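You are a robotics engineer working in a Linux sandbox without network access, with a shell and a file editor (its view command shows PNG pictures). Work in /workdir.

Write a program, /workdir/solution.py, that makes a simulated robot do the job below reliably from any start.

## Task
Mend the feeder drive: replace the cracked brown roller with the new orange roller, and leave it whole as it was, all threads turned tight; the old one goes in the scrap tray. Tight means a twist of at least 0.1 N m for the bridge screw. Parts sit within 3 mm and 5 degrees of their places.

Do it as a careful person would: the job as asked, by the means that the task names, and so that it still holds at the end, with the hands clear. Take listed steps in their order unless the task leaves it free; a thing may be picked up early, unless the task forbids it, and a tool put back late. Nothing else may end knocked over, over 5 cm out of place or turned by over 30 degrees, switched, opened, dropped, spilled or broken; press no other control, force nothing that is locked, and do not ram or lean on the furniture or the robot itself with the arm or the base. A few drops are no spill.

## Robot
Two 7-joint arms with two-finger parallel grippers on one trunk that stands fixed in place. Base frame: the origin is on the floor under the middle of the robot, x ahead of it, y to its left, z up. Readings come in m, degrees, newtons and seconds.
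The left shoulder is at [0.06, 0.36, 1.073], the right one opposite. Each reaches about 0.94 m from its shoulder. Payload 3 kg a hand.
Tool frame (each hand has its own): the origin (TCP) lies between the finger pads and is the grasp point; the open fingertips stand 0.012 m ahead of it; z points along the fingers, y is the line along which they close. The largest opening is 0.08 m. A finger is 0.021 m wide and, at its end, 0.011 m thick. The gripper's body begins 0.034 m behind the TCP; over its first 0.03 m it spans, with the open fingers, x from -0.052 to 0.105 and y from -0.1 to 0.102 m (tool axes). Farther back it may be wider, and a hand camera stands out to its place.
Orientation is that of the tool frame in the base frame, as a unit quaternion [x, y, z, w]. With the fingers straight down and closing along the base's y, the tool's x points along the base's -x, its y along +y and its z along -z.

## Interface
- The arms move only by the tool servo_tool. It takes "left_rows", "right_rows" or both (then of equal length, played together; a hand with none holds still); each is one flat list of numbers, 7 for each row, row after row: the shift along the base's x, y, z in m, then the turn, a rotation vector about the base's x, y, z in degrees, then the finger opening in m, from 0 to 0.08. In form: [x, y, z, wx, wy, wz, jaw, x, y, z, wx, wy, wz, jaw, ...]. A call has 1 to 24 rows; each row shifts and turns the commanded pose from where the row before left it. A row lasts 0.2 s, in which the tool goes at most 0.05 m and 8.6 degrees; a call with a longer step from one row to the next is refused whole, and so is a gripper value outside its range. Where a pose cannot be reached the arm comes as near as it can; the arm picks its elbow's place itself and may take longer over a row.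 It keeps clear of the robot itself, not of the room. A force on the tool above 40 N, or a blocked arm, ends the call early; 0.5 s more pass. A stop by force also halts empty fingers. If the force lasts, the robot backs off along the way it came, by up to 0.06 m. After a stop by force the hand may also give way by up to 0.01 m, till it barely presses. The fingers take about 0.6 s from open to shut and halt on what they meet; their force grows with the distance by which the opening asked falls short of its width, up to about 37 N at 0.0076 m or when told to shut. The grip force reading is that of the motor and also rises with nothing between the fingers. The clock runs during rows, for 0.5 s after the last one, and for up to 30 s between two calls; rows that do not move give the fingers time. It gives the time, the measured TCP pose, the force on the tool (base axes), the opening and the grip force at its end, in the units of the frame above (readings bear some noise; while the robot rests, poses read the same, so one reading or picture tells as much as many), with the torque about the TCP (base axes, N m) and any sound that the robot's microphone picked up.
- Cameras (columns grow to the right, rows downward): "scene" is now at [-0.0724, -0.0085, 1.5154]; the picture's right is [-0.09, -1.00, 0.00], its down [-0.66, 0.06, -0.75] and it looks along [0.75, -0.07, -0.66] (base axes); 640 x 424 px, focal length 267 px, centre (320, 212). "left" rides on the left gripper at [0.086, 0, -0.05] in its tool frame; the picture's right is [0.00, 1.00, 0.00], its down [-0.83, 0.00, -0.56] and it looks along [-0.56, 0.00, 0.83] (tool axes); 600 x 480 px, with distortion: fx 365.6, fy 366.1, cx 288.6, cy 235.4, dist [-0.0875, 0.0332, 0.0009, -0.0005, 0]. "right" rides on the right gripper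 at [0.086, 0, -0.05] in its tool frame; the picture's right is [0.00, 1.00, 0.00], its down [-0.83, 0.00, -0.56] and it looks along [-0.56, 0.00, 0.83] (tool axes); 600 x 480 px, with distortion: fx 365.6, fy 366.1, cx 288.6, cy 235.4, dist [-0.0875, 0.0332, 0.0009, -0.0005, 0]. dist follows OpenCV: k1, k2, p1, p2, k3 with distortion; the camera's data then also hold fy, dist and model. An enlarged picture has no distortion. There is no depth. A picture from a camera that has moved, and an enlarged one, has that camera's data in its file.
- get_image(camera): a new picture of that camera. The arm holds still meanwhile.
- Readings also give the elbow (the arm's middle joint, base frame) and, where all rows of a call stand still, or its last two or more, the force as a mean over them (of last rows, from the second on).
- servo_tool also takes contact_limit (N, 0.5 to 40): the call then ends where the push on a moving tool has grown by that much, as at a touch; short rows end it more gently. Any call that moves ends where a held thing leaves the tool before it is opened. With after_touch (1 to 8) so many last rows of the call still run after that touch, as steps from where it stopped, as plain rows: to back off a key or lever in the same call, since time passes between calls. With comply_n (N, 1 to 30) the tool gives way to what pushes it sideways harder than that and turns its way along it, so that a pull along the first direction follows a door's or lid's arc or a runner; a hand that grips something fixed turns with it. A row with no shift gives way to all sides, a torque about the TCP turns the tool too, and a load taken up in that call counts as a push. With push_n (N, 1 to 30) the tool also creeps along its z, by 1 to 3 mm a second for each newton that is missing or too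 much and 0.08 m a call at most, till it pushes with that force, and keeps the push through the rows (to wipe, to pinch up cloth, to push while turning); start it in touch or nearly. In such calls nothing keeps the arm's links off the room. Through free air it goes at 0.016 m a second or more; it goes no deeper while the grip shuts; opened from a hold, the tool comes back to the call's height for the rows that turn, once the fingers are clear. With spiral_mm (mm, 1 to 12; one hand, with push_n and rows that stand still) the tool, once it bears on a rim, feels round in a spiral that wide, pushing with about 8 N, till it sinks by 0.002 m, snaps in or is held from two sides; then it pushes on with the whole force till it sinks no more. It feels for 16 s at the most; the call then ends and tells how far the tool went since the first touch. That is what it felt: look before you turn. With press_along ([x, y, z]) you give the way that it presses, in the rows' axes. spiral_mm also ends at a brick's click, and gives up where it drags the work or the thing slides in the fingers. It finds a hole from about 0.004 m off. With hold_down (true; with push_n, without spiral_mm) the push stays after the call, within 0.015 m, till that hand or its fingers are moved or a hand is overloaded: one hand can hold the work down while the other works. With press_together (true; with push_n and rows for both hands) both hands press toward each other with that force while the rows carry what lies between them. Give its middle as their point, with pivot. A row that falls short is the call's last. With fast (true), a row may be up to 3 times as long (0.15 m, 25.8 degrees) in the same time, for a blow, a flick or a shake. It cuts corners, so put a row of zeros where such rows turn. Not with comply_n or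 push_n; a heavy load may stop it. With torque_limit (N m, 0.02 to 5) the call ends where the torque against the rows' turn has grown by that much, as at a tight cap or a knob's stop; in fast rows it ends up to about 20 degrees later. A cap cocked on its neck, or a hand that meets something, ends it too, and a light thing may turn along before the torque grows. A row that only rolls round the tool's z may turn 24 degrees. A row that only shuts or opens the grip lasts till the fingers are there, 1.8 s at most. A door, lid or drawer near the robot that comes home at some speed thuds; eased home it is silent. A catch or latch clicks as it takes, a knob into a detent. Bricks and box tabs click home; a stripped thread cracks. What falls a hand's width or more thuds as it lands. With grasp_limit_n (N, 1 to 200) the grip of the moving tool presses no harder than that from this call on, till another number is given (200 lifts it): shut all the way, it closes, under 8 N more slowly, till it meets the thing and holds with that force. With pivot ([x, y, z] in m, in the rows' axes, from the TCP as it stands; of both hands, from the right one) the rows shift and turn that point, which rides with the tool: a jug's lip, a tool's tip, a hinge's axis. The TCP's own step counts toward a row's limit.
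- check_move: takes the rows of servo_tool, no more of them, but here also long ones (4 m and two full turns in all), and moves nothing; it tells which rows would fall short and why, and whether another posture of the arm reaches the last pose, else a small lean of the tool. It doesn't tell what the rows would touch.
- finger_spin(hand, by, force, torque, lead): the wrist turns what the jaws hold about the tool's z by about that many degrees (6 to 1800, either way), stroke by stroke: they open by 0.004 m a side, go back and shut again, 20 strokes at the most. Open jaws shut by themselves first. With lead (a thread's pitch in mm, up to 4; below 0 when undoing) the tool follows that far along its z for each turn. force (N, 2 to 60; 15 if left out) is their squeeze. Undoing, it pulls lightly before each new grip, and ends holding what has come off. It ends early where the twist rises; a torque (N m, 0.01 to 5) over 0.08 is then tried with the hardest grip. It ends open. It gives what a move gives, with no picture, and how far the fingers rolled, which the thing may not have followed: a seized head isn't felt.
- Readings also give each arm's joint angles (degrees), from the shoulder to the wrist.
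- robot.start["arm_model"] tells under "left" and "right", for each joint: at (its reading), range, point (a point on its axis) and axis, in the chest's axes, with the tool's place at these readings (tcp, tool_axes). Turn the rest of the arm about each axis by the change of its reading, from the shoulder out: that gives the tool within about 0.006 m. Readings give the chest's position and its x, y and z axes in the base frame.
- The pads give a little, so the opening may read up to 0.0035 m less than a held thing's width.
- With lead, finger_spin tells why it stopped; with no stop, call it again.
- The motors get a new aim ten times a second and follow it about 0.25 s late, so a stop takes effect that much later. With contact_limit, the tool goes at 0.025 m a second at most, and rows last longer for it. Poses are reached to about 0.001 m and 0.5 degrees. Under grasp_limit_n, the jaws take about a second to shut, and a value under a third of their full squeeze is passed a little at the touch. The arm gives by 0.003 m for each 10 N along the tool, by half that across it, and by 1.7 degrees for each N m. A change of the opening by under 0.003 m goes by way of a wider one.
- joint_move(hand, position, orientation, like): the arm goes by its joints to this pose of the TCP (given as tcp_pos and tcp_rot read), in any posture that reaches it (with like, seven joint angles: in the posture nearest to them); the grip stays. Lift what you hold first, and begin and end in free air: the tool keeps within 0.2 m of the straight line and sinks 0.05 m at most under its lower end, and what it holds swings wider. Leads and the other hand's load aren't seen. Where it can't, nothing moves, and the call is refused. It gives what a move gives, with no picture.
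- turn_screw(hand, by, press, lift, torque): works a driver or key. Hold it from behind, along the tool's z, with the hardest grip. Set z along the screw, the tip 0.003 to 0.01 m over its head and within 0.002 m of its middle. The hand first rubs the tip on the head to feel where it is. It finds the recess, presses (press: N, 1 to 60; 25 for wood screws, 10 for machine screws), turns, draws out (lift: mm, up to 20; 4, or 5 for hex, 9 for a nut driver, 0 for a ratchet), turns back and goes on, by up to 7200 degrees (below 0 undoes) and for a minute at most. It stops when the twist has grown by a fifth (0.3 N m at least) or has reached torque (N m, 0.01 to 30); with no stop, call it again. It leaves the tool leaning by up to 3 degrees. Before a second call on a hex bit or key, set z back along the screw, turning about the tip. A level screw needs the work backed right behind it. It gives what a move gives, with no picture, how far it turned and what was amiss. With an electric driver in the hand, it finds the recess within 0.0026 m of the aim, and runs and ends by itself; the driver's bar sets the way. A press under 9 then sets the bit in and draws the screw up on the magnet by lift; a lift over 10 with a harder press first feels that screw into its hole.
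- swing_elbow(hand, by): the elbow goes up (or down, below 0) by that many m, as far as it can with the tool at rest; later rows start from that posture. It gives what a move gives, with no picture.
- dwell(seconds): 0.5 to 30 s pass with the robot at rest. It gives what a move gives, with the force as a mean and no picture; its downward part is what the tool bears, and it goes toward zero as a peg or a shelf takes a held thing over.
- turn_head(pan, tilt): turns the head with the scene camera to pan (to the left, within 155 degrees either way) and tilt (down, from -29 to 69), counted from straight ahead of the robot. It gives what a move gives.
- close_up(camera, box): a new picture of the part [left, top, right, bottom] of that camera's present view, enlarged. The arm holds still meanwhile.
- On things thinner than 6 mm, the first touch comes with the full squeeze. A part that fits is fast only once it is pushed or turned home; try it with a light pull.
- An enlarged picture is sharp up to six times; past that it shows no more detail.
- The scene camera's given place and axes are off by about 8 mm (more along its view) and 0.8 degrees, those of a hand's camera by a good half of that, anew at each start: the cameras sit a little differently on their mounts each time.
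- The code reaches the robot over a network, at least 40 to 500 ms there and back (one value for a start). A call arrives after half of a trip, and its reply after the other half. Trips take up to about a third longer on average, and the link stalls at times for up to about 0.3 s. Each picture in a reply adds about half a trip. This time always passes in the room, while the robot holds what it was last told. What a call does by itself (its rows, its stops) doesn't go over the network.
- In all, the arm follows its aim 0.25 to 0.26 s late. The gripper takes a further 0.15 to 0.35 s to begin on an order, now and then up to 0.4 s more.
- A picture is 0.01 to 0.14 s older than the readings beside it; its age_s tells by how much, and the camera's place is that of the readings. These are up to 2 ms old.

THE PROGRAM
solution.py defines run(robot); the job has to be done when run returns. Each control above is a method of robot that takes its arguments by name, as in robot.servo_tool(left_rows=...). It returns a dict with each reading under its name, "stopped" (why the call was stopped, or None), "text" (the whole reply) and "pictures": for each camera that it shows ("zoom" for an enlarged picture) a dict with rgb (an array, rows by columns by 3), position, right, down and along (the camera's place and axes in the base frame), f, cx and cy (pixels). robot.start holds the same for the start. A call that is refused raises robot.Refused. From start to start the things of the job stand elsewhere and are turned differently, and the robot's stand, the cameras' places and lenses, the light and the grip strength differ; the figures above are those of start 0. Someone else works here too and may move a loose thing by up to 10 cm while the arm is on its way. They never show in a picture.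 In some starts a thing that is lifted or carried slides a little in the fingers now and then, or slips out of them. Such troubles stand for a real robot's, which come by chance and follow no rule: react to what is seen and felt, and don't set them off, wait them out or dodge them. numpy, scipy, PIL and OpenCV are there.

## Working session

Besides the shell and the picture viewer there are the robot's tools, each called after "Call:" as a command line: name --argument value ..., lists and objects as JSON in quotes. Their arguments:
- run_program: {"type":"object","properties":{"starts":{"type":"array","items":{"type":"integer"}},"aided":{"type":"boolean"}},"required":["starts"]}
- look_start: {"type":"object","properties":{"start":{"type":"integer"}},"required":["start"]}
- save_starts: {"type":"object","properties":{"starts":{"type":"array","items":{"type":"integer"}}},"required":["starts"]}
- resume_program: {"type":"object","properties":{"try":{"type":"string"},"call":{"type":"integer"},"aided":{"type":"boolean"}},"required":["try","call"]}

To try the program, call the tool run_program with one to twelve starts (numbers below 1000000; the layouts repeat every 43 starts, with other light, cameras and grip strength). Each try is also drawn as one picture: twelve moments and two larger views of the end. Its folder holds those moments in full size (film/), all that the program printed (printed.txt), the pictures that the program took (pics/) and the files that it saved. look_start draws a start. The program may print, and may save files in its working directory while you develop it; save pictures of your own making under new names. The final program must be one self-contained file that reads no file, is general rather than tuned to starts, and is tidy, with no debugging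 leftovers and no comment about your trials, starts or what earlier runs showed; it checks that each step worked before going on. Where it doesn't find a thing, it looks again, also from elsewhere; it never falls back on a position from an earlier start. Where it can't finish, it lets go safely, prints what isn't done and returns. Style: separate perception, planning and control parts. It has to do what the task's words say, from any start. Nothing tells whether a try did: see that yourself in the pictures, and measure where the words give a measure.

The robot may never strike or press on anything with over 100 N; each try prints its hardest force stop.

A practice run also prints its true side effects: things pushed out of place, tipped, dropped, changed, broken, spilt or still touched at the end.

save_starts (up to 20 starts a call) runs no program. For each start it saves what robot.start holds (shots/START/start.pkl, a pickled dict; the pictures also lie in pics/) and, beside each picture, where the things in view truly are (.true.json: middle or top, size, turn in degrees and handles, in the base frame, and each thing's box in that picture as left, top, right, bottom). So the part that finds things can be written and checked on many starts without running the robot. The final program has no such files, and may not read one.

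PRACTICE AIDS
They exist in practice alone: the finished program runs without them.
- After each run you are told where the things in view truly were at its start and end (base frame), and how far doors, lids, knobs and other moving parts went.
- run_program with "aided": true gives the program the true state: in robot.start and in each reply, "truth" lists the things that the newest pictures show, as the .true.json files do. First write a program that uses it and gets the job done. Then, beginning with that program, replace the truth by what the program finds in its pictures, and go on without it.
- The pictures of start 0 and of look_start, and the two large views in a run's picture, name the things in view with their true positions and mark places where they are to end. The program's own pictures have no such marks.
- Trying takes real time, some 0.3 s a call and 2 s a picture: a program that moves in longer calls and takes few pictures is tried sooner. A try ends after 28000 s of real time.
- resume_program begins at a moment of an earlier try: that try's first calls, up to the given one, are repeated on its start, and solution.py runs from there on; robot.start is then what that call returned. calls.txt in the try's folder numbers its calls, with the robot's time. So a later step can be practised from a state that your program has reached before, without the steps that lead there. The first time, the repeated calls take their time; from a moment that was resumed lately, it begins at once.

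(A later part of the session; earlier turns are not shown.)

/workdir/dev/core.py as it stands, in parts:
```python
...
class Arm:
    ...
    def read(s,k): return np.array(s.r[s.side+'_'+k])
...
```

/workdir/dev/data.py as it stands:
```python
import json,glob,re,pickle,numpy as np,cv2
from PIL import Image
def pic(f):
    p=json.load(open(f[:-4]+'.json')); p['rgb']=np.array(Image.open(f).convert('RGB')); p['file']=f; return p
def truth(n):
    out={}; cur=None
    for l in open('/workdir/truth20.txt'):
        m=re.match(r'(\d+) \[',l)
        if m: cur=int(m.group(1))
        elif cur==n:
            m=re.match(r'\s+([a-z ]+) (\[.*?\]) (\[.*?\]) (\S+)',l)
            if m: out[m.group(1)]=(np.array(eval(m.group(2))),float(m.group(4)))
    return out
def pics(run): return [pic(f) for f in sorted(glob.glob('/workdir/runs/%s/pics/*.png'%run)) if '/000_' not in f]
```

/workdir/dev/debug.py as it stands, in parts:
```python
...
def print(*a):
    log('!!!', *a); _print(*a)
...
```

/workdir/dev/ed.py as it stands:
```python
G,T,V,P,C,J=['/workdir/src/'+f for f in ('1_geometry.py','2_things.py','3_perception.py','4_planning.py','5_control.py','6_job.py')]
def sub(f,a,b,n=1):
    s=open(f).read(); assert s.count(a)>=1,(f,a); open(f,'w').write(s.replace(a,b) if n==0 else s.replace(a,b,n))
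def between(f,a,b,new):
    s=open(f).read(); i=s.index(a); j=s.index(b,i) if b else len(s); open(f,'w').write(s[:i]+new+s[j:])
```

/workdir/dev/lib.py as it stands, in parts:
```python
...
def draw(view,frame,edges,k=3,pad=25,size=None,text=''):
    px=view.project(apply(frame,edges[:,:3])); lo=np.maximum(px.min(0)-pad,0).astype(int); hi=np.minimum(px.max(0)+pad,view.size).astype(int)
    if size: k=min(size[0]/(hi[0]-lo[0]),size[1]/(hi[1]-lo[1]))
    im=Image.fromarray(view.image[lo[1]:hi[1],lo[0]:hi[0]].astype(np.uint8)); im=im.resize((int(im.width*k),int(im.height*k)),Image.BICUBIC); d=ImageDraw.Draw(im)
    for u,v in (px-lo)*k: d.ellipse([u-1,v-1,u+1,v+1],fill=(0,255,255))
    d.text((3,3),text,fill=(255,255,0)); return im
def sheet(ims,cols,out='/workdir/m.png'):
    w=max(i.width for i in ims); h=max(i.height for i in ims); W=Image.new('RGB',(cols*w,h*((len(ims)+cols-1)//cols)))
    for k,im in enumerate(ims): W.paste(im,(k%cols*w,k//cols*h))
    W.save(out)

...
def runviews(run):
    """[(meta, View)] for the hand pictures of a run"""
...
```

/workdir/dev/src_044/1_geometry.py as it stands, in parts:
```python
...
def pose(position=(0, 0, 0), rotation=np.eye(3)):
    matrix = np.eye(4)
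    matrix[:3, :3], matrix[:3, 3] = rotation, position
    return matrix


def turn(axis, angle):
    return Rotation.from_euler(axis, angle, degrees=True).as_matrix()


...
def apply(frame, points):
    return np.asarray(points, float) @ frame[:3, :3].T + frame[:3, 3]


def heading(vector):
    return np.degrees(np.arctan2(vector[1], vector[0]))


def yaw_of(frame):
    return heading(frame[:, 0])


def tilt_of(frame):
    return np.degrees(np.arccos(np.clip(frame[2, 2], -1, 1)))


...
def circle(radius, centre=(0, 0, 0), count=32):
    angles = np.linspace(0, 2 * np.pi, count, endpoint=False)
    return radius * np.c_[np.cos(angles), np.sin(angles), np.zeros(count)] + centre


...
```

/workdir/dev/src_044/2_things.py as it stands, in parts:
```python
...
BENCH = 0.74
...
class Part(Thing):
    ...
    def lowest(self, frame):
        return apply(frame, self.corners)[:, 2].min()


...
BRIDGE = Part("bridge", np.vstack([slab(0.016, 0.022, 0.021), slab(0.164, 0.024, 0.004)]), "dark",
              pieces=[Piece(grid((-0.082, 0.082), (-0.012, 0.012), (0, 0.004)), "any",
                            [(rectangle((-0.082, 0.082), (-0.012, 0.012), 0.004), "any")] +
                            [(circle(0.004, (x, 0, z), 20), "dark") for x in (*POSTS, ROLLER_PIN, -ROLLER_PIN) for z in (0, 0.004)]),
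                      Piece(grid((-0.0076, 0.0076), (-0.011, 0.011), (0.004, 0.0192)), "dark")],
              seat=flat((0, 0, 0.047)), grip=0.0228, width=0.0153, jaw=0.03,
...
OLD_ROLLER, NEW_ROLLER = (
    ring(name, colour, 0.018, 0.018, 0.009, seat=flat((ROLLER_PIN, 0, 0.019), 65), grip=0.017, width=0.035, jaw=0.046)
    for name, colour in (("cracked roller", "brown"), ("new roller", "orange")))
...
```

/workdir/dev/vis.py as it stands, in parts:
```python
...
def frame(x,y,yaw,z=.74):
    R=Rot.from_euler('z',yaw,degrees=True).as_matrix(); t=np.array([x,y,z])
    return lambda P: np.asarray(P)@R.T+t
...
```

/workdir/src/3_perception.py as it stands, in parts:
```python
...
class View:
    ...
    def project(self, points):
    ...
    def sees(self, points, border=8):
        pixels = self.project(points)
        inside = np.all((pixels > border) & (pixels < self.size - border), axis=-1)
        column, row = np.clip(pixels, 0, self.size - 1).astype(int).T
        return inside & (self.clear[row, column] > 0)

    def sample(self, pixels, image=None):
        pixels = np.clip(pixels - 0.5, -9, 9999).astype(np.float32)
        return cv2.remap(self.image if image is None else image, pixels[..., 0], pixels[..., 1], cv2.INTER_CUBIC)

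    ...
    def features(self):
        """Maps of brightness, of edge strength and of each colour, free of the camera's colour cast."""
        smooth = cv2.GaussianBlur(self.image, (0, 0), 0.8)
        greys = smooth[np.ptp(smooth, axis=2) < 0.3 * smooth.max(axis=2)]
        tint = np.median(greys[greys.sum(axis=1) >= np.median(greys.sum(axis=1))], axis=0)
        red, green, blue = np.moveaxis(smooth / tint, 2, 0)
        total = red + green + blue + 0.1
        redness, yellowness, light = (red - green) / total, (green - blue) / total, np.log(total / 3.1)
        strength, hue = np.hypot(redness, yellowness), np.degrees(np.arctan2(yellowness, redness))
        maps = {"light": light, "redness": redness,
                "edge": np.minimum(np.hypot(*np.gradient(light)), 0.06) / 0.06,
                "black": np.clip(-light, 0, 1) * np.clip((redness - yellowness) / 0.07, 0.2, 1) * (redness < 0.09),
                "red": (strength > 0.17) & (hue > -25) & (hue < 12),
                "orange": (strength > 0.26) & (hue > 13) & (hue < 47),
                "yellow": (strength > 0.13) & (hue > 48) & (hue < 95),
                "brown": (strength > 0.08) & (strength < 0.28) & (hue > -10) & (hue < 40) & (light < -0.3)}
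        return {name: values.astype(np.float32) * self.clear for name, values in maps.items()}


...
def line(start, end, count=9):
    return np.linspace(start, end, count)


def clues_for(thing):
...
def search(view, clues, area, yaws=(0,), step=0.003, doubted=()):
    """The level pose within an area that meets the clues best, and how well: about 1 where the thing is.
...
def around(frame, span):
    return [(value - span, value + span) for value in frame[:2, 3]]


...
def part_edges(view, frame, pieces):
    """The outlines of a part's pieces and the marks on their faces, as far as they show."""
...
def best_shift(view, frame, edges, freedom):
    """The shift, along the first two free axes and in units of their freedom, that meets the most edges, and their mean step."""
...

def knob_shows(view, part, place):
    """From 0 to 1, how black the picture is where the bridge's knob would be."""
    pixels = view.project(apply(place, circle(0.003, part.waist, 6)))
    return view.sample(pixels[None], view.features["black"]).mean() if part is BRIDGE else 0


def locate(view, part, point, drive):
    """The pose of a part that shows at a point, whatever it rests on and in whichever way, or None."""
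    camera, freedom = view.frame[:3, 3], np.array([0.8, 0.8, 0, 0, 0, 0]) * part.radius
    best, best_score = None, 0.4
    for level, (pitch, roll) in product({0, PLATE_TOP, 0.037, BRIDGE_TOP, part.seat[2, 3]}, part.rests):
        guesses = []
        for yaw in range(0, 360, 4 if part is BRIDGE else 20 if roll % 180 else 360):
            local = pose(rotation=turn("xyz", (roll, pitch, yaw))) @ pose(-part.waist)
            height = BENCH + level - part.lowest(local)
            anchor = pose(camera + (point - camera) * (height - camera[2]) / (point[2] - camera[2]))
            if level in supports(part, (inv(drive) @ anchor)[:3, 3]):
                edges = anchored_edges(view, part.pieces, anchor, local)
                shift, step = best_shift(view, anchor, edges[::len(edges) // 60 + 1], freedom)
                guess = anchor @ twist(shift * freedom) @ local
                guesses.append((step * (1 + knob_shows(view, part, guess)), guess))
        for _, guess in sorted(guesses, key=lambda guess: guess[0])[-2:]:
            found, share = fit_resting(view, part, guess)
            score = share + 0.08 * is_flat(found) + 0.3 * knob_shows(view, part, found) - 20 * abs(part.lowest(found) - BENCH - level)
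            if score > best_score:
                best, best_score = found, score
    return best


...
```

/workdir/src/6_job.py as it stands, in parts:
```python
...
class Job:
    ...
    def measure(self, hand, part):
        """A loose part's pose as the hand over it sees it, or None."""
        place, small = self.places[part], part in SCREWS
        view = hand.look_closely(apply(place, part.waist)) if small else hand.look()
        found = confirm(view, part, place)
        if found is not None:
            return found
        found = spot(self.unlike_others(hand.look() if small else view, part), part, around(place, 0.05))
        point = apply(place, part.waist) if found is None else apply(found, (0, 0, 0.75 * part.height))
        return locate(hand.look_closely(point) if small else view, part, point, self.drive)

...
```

```bash
cd /workdir; cp m.png m1.png; cat > /tmp/t.py <<'EOF'
exec(open('/workdir/dev/lib.py').read())
m,v=[x for x in runviews('044_start10') if x[0]['n']==241][0]
t=[t for t in m['truth'] if t['name']=='steel bridge'][0]; c=np.array(t['centre']); print(t)
T,q=search(v,clues_for(BRIDGE),around(pose(c),.03),(0,),.002); print(T[:3,3],q)
_f=fit_resting
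def fit_resting(view,part,g):
    F,s=_f(view,part,g); print(np.round(apply(g,part.waist)*1e3),np.round(apply(F,part.waist)*1e3),'t%.0f y%.0f q%.2f k%.2f low %.1f'%(tilt_of(F),yaw_of(F),s,knob_shows(view,part,F),(part.lowest(F)-BENCH)*1e3)); return F,s
F=locate(v,BRIDGE,apply(T,(0,0,.75*BRIDGE.height)),m['places']['feeder drive'])
im=Image.open('/workdir/m1.png').crop((0,0,1200,200))
sheet([im,Image.fromarray(np.hstack([v.image.astype(np.uint8),np.dstack([v.features['black']*255]*3).astype(np.uint8)])[:300])],1)
EOF
python3 /tmp/t.py
```

```text
{'name': 'steel bridge', 'centre': [0.787, -0.13, 0.752], 'size': [0.164, 0.024, 0.021], 'yaw': -108.0, 'tilt': 90, 'foot_top_z': [0.74, 0.764]}
[ 0.785 -0.132  0.74 ] 0.52359337
[ 777. -123.  756.] [ 777. -120.  756.] t0 y72 q0.37 k0.10 low -0.0
[ 777. -123.  756.] [ 777. -120.  756.] t0 y-108 q0.37 k0.10 low -0.0
[ 786. -131.  768.] [ 777. -133.  761.] t3 y75 q0.40 k0.06 low 1.1
[ 796. -135.  768.] [ 794. -133.  767.] t9 y107 q0.08 k0.48 low 0.0
[ 808. -138.  780.] [ 807. -149.  779.] t22 y-78 q0.08 k0.17 low -3.7
[ 805. -136.  780.] [ 800. -141.  779.] t25 y128 q0.11 k0.31 low -9.0
[ 784. -135.  760.] [ 778. -134.  760.] t10 y76 q0.16 k0.14 low 0.3
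[ 789. -126.  760.] [ 779. -121.  760.] t3 y71 q0.39 k0.06 low 0.8
[ 772. -125.  752.] [ 766. -123.  750.] t93 y-108 q0.53 k0.07 low -1.1
[ 773. -124.  752.] [ 775. -125.  749.] t106 y70 q0.42 k0.39 low -3.1
[ 784. -125.  763.] [ 791. -126.  765.] t104 y79 q0.36 k0.32 low 7.4
[ 784. -125.  763.] [ 770. -122.  754.] t90 y-108 q0.48 k0.07 low 1.7
[ 790. -131.  763.] [ 785. -129.  761.] t80 y78 q0.20 k0.38 low -3.3
[ 782. -133.  763.] [ 783. -133.  760.] t103 y64 q0.35 k0.36 low -0.1
```

View /workdir/m.png

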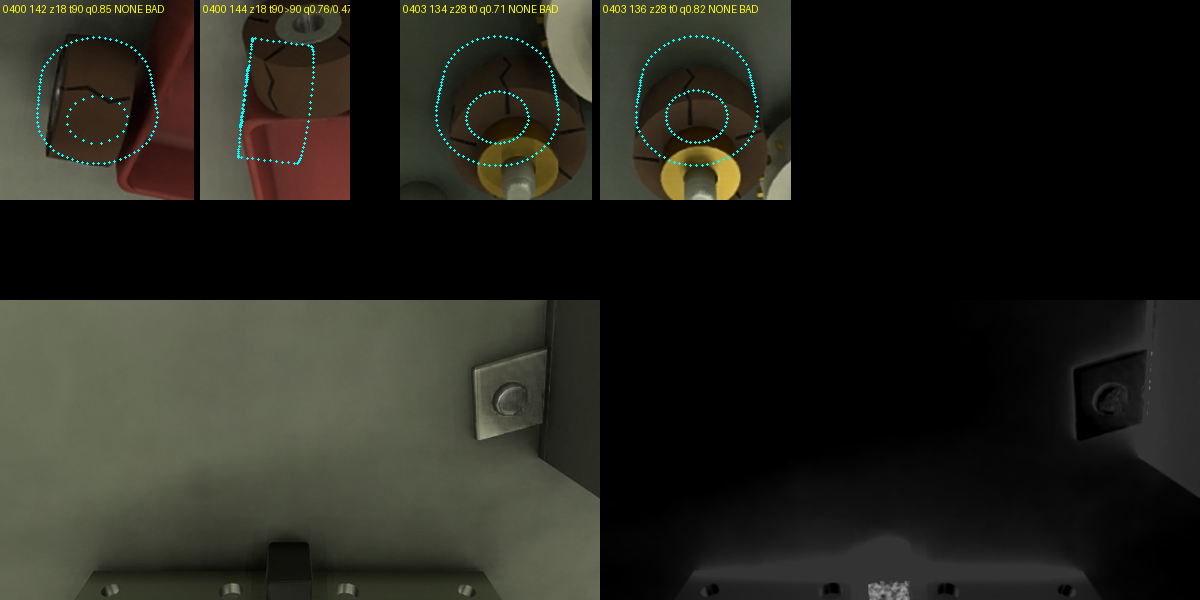

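```bash
cd /workdir; sed -i 's/np.array(\[0.8, 0.8, 0, 0, 0, 0\]) \* part.radius/np.array([1.2, 1.2, 0, 0, 0, 0]) * part.radius/' src/3_perception.py; cat > /tmp/t.py <<'EOF'
exec(open('/workdir/dev/lib.py').read())
_f=fit_resting
def fit_resting(view,part,g):
    F,s=_f(view,part,g); print(np.round(apply(g,part.waist)*1e3),np.round(apply(F,part.waist)*1e3),'t%.0f y%.0f q%.2f low %.1f'%(tilt_of(F),heading(F[:,2]),s,(part.lowest(F)-BENCH)*1e3)) if s>.3 else 0; return F,s
ims=[]
for n in (142,144):
    m,v=[x for x in runviews('040_start0') if x[0]['n']==n][0]
    t=[t for t in m['truth'] if 'cracked' in t['name']][0]; c=np.array(t['centre']); print(t)
    T,q=search(v,clues_for(OLD_ROLLER),around(pose(c),.03),(0,),.002); print(T[:3,3],q)
    F=locate(v,OLD_ROLLER,apply(T,(0,0,.75*.018)),m['places']['feeder drive']); F=T if F is None else F
    ims.append(draw(v,F,part_edges(v,F,OLD_ROLLER.pieces),size=(400,300),pad=60))
sheet(ims,2)
EOF
python3 /tmp/t.py
```

```text
{'name': 'cracked brown roller', 'centre': [0.786, -0.028, 0.758], 'size': [0.036, 0.036, 0.018], 'yaw': 168.0, 'tilt': 90, 'foot_top_z': [0.735, 0.781]}
[ 0.794 -0.024  0.74 ] 0.8514791
[811.  -8. 760.] [814.  -2. 760.] t45 y-17 q0.42 low 0.6
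[802.  -3. 760.] [801.  -1. 761.] t71 y75 q0.54 low 1.2
{'name': 'cracked brown roller', 'centre': [0.786, -0.028, 0.758], 'size': [0.036, 0.036, 0.018], 'yaw': 168.0, 'tilt': 90, 'foot_top_z': [0.735, 0.781]}
[ 0.786 -0.014  0.74 ] 0.76454484
[784. -36. 756.] [783. -38. 750.] t19 y91 q0.33 low -5.0
[805.  -2. 760.] [811.   5. 764.] t76 y-16 q0.44 low 4.8
[766.  -8. 760.] [757. -10. 764.] t52 y74 q0.40 low 3.3
[806.   2. 760.] [810.   8. 768.] t76 y-16 q0.56 low 8.6
[801. -12. 758.] [801. -13. 758.] t90 y150 q0.48 low 0.5
[803. -14. 758.] [804. -13. 755.] t90 y-30 q0.50 low -2.5
```

View /workdir/m.png

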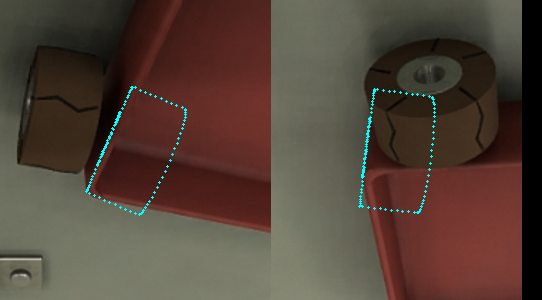

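```bash
cd /workdir; cat > /tmp/p.py <<'EOF'
exec(open('/workdir/dev/ed.py').read())
between(V,"def knob_shows","def locate",'''def colour_met(view, part, place):
    """From 0 to 1, how far the picture has a part's colour where its body would be."""
    pixels = view.project(apply(place, circle(0.55 * part.radius, part.waist, 12)))
    return np.clip(view.sample(pixels[None], view.features[part.colour]).mean(), 0, 1)


''')
sub(V,"step * (1 + knob_shows(view, part, guess))","step * (0.4 + colour_met(view, part, guess))")
sub(V,"0.3 * knob_shows","0.3 * colour_met")
sub(V,"best, best_score = None, 0.4","best, best_score = None, 0.5")
EOF
python3 /tmp/p.py; export OMP_NUM_THREADS=1; python3 dev/t25.py steel 040 044_start10; for k in spacer roller; do python3 dev/t25.py $k 040 042; done; A=1 python3 dev/t25.py screw 042 044 046
```

```text
0400 112 z29 t90>93 q0.44/0.63 [11 13  0] 27s BAD
0409 101 z12 t90>86 q0.76/0.67 [-3 -2  5] 25s BAD
04410 241 z12 t90>93 q0.52/0.53 [-15   5  -1] 20s BAD
3 of 23
04011 125 z9 t0>0 q1.09/0.58 [ 1  1 -5] 1s BAD
1 of 22
0400 142 z18 t90>71 q0.85/0.53 [14 25  3] 2s BAD
0400 144 z18 t90>90 q0.76/0.47 [16 14  0] 2s BAD
0403 134 z28 t0>0 q0.71/0.29 [-8 -1 18] 10s BAD
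0403 136 z28 t0>0 q0.82/0.30 [-3 -8 18] 8s BAD
4 of 18
04212 79z z6 t0>0 q1.02/0.44 [ 0 -1  0] 3s 
04212 82z z6 t0>0 q1.03/0.62 [0 0 0] 2s 
04212 202z z6 t180>180 q1.03/0.48 [1 0 0] 3s 
04212 205z z6 t180>180 q1.05/0.46 [1 0 0] 3s 
04212 230z z6 t180>180 q1.03/0.43 [1 1 0] 3s 
0422 79z z6 t0>0 q1.01/0.57 [1 0 0] 3s 
0422 83z z6 t0>0 q1.04/0.66 [0 1 0] 3s 
0422 95z z6 t0>0 q1.00/0.41 [-1  1  0] 3s 
0423 79z z6 t0>0 q1.03/0.45 [-1  0  0] 3s 
0423 82z z6 t0>0 q1.05/0.62 [0 0 0] 3s 
0425 68z z6 t0>0 q1.02/0.59 [ 0 -1  0] 3s 
0425 72z z6 t0>0 q1.04/0.49 [0 0 0] 3s 
0425 83z z6 t0>0 q1.02/0.58 [0 0 0] 3s 
0440 213z z6 t0>0 q1.01/0.57 [-1  3  0] 3s 
0440 290z z6 t0>0 q1.01/0.35 [ 1 -1  0] 3s 
0441 226z z6 t0>0 q1.03/0.69 [0 1 0] 2s 
0460 219z z6 t0>0 q1.00/0.53 [ 0 -2  0] 3s 
0460 347z z6 t0>0 q1.03/0.63 [ 0 -2  0] 3s 
0462 236z z6 t0>0 q1.03/0.54 [1 0 0] 3s 
0462 303z z6 t0>0 q1.01/0.49 [ 1 -1  0] 3s 
0463 238z z6 t0>0 q1.02/0.61 [2 1 0] 3s 
0464 246z z6 t0>0 q1.02/0.50 [4 0 0] 3s 
0464 307z z6 t0>0 q1.02/0.31 [ 0 -2  0] 3s 
0 of 23
```

```bash
cd /workdir; cat > /tmp/t.py <<'EOF'
exec(open('/workdir/dev/lib.py').read())
ims=[]
for run,n in (('040_start0',112),('044_start10',241),('040_start9',101),('040_start4',99),('044_start10',239),('040_start0',110)):
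    m,v=[x for x in runviews(run) if x[0]['n']==n][0]
    t=[t for t in m['truth'] if 'steel' in t['name']][0]; c=np.array(t['centre'])
    T,q=search(v,clues_for(BRIDGE),around(pose(c),.03),(0,),.002); p=apply(T,(0,0,.75*.021)); cam=v.frame[:3,3]
    for s in (90,-90):
        G=pose(c,turn('xyz',(s,0,t['yaw'])))@pose((0,0,-.0105))
        F,q=fit_resting(v,BRIDGE,G); w=apply(F,BRIDGE.waist); on=cam+(p-cam)*(w[2]-cam[2])/(p[2]-cam[2])
        e=part_edges(v,F,BRIDGE.pieces); e=e[v.sees(apply(F,e[:,:3]))]
        print(run,n,s,'q%.2f c%.2f step %.1f'%(q,colour_met(v,BRIDGE,F),best_shift(v,F,e,np.array([.0011,.0011,0,0,0,0]))[1]),'moved',np.round((apply(F,(0,0,.0105))-c)*1e3),'from point',np.round((w-on)*1e3),'low %.1f'%((BRIDGE.lowest(F)-BENCH)*1e3))
    ims.append(Image.fromarray(np.hstack([v.image.astype(np.uint8),np.dstack([v.features['black']*255]*3).astype(np.uint8)])[150:400]).resize((600,125)))
sheet(ims,2)
EOF
python3 /tmp/t.py
```

```text
040_start0 112 90 q0.55 c0.25 step 13.7 moved [ 1. -0.  0.] from point [-4. -7.  0.] low 16.5
040_start0 112 -90 q0.30 c0.31 step 8.0 moved [-1. -2.  2.] from point [3. 1. 0.] low 12.7
044_start10 241 90 q0.12 c0.36 step 3.5 moved [ 6. -2.  3.] from point [4. 1. 0.] low 2.6
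044_start10 241 -90 q0.47 c0.20 step 10.6 moved [ 1. -0. -1.] from point [13. -1.  0.] low -1.5
040_start9 101 90 q0.72 c0.36 step 14.2 moved [-1.  2. -2.] from point [-5. -5.  0.] low -6.1
040_start9 101 -90 q0.62 c0.05 step 11.9 moved [ 13. -15.  25.] from point [23. -9.  0.] low 24.9
040_start4 99 90 q0.46 c0.75 step 12.6 moved [-2.  1. -2.] from point [2. 1. 0.] low 14.8
040_start4 99 -90 q0.19 c0.29 step 5.1 moved [-8. -1.  4.] from point [10.  3.  0.] low 12.3
044_start10 239 90 q0.11 c0.29 step 2.5 moved [ 1. -8.  7.] from point [-6. -4.  0.] low -13.5
044_start10 239 -90 q0.51 c0.30 step 9.6 moved [ 1. -1. -1.] from point [ 4. -8.  0.] low -1.1
040_start0 110 90 q0.60 c0.26 step 15.2 moved [ 1. -1. -2.] from point [-8. -7.  0.] low 14.6
040_start0 110 -90 q0.28 c0.19 step 6.7 moved [-3.  7. -5.] from point [-8.  9.  0.] low 2.5
```

View /workdir/m.png

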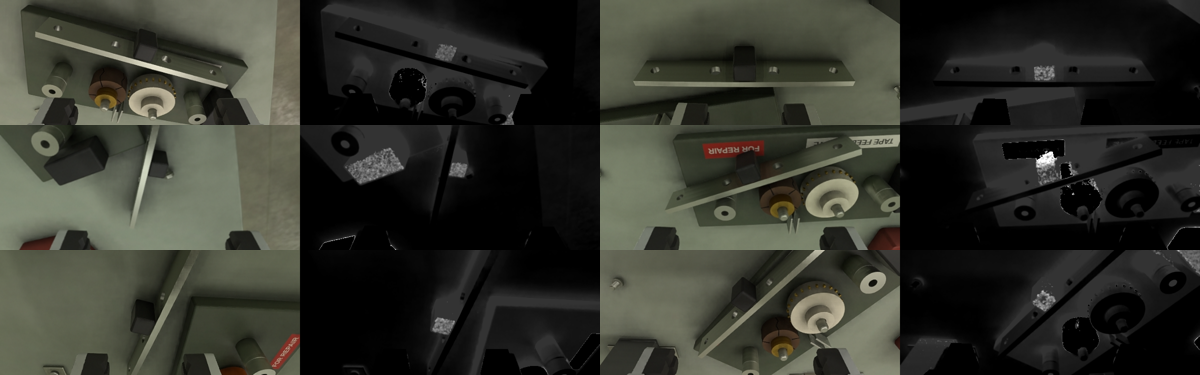

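```bash
cd /workdir; cat > /tmp/p.py <<'EOF'
exec(open('/workdir/dev/ed.py').read())
between(V,"def colour_met","def locate",'''def colour_spot(part, place):
    """The point at which a part shows its colour. The bridge does so on whichever face of its knob is up."""
    corners = apply(place, part.pieces[-1].corners)
    return np.r_[corners.mean(axis=0)[:2], corners[:, 2].max() if part is BRIDGE else corners[:, 2].mean()]


def colour_met(view, part, place):
    """From 0 to 1, how far the picture has a part's colour where it should."""
    pixels = view.project(circle(0.004 if part is BRIDGE else 0.6 * part.radius, colour_spot(part, place), 12))
    return np.clip(view.sample(pixels[None], view.features[part.colour]).mean(), 0, 1)


''')
sub(V,"np.array([1.2, 1.2, 0, 0, 0, 0]) * part.radius","np.array([0.8, 0.8, 0, 0, 0, 0]) * part.radius")
sub(V,'''            local = pose(rotation=turn("xyz", (roll, pitch, yaw))) @ pose(-part.waist)
''','''            local = pose(rotation=turn("xyz", (roll, pitch, yaw)))
            local = pose(-colour_spot(part, local)) @ local
''')
sub(V,"0.3 * colour_met","0.4 * colour_met")
sub(V,"best, best_score = None, 0.5","best, best_score = None, 0.57")
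sub(V,"np.clip((redness - yellowness) / 0.07, 0.2, 1) * (redness < 0.09)","np.clip(cv2.blur(redness - yellowness, (5, 5)) / 0.06, 0.15, 1) * (redness < 0.09)")
sub(J,"apply(place, part.waist) if found is None","colour_spot(part, place) if found is None")
EOF
python3 /tmp/p.py; export OMP_NUM_THREADS=1; python3 dev/t25.py steel 040 044_start10; for k in spacer roller; do python3 dev/t25.py $k 040 042; done; python3 dev/t25.py screw 042 044 046
```

```text
0404 99 z29 t90 q1.48 NONE BAD
0409 101 z12 t90>86 q0.92/0.67 [-3 -2  5] 19s BAD
2 of 23
04011 125 z9 t0>0 q1.09/0.58 [ 1  1 -5] 1s BAD
0405 126 z26 t90>76 q1.00/0.66 [2 0 1] 4s BAD
2 of 22
0400 144 z18 t90>90 q0.76/0.48 [16 15  0] 2s BAD
1 of 18
0 of 23
```

```bash
cd /workdir; cat > /tmp/t.py <<'EOF'
exec(open('/workdir/dev/lib.py').read())
ims=[]
for run in sorted(glob.glob('/workdir/runs/040*')):
  vs=runviews(run.split('/')[-1]); got=0
  for m,v in vs[::-1]:
    t=[t for t in m['truth'] or [] if 'screwdriver' in t['name']]
    if t and t[0]['tilt']>30 and not got:
        t=t[0]; got=1; print(run[-7:],m['n'],t,'holder',m['places'].get('holder',np.eye(4))[:2,3], 'drive',m['places']['feeder drive'][:2,3])
        ims.append(Image.fromarray(v.image.astype(np.uint8)).resize((400,320)))
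sheet(ims[:9],3)
EOF
python3 /tmp/t.py
```

```text
_start0 161 {'name': 'cross screwdriver', 'centre': [0.908, -0.414, 0.753], 'size': [0.204, 0.034, 0.031], 'yaw': -169.0, 'tilt': 79, 'foot_top_z': [0.727, 0.778], 'handles': [[0.963, -0.403, 0.756]]} holder [ 0.8303 -0.3514] drive [ 0.7477 -0.165 ]
_start1 173 {'name': 'cross screwdriver', 'centre': [0.759, -0.224, 0.76], 'size': [0.204, 0.034, 0.031], 'yaw': -56.0, 'tilt': 100, 'foot_top_z': [0.72, 0.8], 'handles': [[0.728, -0.178, 0.772]]} holder [ 0.8309 -0.2521] drive [ 0.7035 -0.1108]
start11 162 {'name': 'cross screwdriver', 'centre': [0.708, -0.27, 0.748], 'size': [0.204, 0.034, 0.031], 'yaw': -27.0, 'tilt': 173, 'foot_top_z': [0.72, 0.775], 'handles': [[0.658, -0.244, 0.755]]} holder [ 0.7807 -0.4017] drive [ 0.6563 -0.0628]
_start2 172 {'name': 'cross screwdriver', 'centre': [0.776, -0.115, 0.753], 'size': [0.204, 0.034, 0.031], 'yaw': -84.0, 'tilt': 79, 'foot_top_z': [0.727, 0.778], 'handles': [[0.77, -0.058, 0.756]]} holder [ 0.7816 -0.3022] drive [0.6781 0.0273]
_start3 154 {'name': 'cross screwdriver', 'centre': [0.782, -0.306, 0.846], 'size': [0.204, 0.034, 0.031], 'yaw': -107.0, 'tilt': 87, 'foot_top_z': [0.743, 0.949], 'handles': [[0.783, -0.302, 0.903]]} holder [0. 0.] drive [0.6758 0.0438]
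_start4 152 {'name': 'cross screwdriver', 'centre': [0.792, -0.224, 0.752], 'size': [0.204, 0.034, 0.031], 'yaw': -108.0, 'tilt': 100, 'foot_top_z': [0.724, 0.78], 'handles': [[0.81, -0.171, 0.757]]} holder [ 0.7811 -0.4028] drive [ 0.6652 -0.0442]
_start5 161 {'name': 'cross screwdriver', 'centre': [0.848, -0.274, 0.748], 'size': [0.204, 0.034, 0.031], 'yaw': 108.0, 'tilt': 157, 'foot_top_z': [0.716, 0.78], 'handles': [[0.865, -0.328, 0.755]]} holder [ 0.7813 -0.3034] drive [0.6453 0.0301]
_start6 159 {'name': 'cross screwdriver', 'centre': [0.81, -0.427, 0.859], 'size': [0.204, 0.034, 0.031], 'yaw': -122.0, 'tilt': 87, 'foot_top_z': [0.756, 0.962], 'handles': [[0.812, -0.424, 0.915]]} holder [ 0.8315 -0.3518] drive [ 0.7256 -0.1662]
_start7 156 {'name': 'cross screwdriver', 'centre': [0.865, -0.243, 0.753], 'size': [0.204, 0.034, 0.031], 'yaw': 177.0, 'tilt': 79, 'foot_top_z': [0.727, 0.778], 'handles': [[0.922, -0.245, 0.756]]} holder [ 0.7814 -0.3027] drive [ 0.6764 -0.025 ]
_start9 151 {'name': 'cross screwdriver', 'centre': [0.924, -0.329, 0.756], 'size': [0.204, 0.034, 0.031], 'yaw': 159.0, 'tilt': 43, 'foot_top_z': [0.73, 0.781], 'handles': [[0.977, -0.349, 0.757]]} holder [ 0.832  -0.3525] drive [ 0.7252 -0.0667]
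```

View /workdir/m.png

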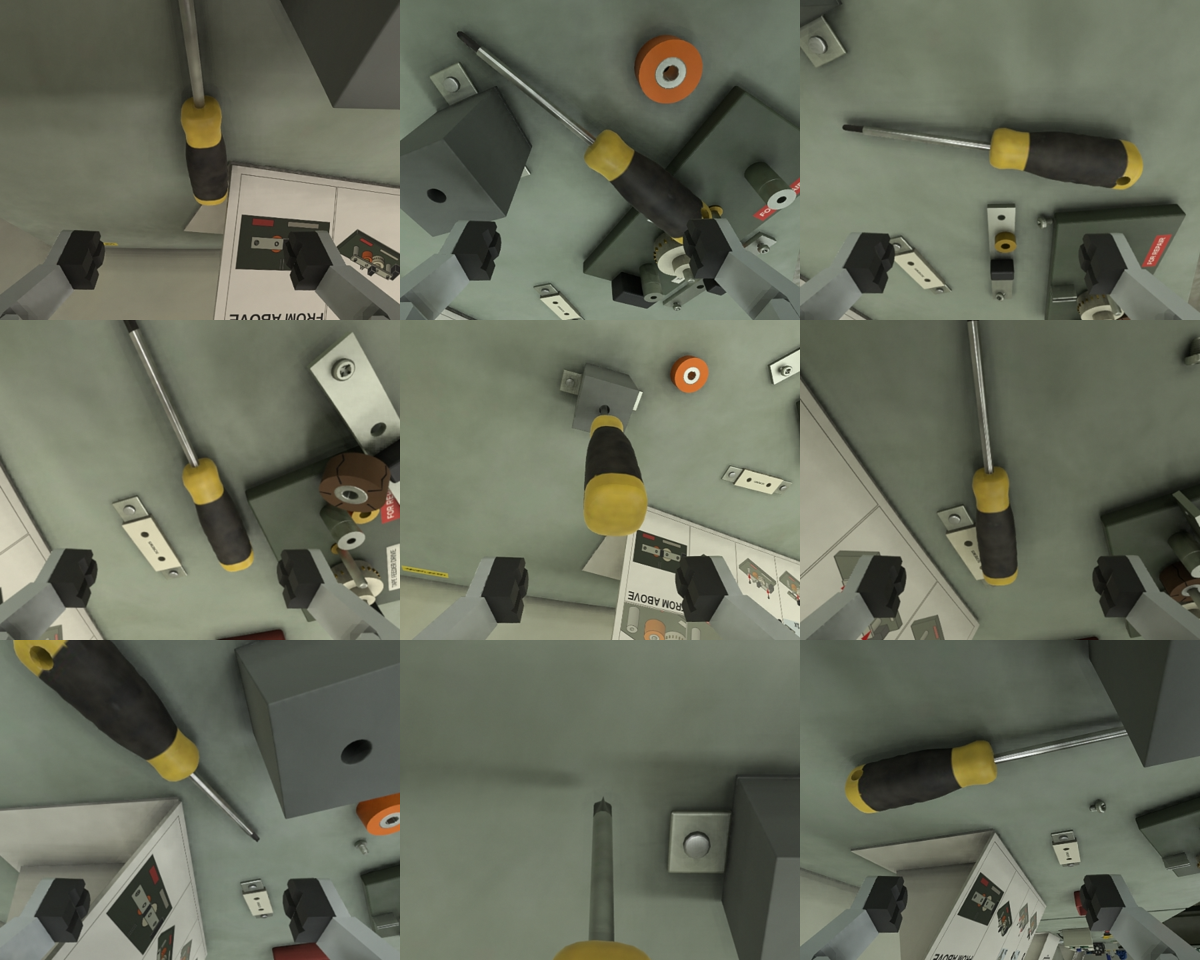

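```bash
cd /workdir; cat > /tmp/t.py <<'EOF'
exec(open('/workdir/dev/lib.py').read())
ims=[]
for run,n in (('040_start11',162),('040_start4',152),('040_start7',156)):
    m,v=[x for x in runviews(run) if x[0]['n']==n][0]
    t=[t for t in m['truth'] if 'screwdriver' in t['name']][0]; c=np.array(t['centre']); h=np.array(t['handles'][0])
    a=(h-c)/norm(h-c); a[:2]=-np.array([np.cos(np.radians(t['yaw'])),np.sin(np.radians(t['yaw']))])*norm(a[:2]); tip=c-a*.102
    ray=v.frame[:3,3]-h; b=np.cross(a,ray); b/=norm(b)
    s,w=np.meshgrid(np.arange(-.01,.22,.0002),np.arange(-.025,.025,.0002))
    im=Image.fromarray(np.clip(v.sample(v.project(tip+s[...,None]*a+w[...,None]*b))*1.3,0,255).astype(np.uint8)); d=ImageDraw.Draw(im)
    for k in range(0,220,10): d.line([(k+10)*5,0,(k+10)*5,12],fill='cyan'); d.text(((k+10)*5+2,10),str(k),fill='cyan')
    for k in (-15,-10,0,10,15): d.line([500,125+k*5,1150,125+k*5],fill=(0,90,160))
    ims.append(im)
    f=v.features; P=v.project((tip+np.arange(.1,.21,.008)[:,None]*a))[None]
    print(np.round(v.sample(P,f['black']),1),np.round(v.sample(P,f['yellow']),1),np.round(v.sample(P,f['light']),1),sep='\n')
sheet(ims,1)
EOF
python3 /tmp/t.py
```

```text
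[[0.1 0.  0.  0.  0.6 0.4 0.5 0.7 0.5 0.5 0.5 0.6 0.1 0. ]]
[[0. 1. 1. 1. 0. 0. 0. 0. 0. 0. 0. 0. 0. 1.]]
[[-0.9 -0.1  0.1  0.  -0.8 -0.8 -0.8 -0.8 -0.8 -0.8 -0.8 -0.8 -0.7  0.1]]
[[0.1 0.1 0.  0.  0.  0.2 0.4 0.4 0.4 0.4 0.3 0.4 0.5 0.4]]
[[1. 1. 1. 1. 1. 0. 0. 0. 0. 0. 0. 0. 0. 0.]]
[[-0.7 -0.4  0.   0.1  0.2 -0.6 -0.7 -0.7 -0.7 -0.8 -0.7 -0.8 -0.8 -0.7]]
[[ 0.1  0.   0.   0.   0.5  0.4  0.6  0.5  0.4  0.3  0.3  0.3  0.1 -0. ]]
[[0. 1. 1. 1. 0. 0. 0. 0. 0. 0. 0. 0. 0. 1.]]
[[-1.  -0.2 -0.2 -0.1 -1.3 -1.2 -1.1 -1.2 -1.2 -1.1 -1.  -1.  -1.1  0. ]]
```

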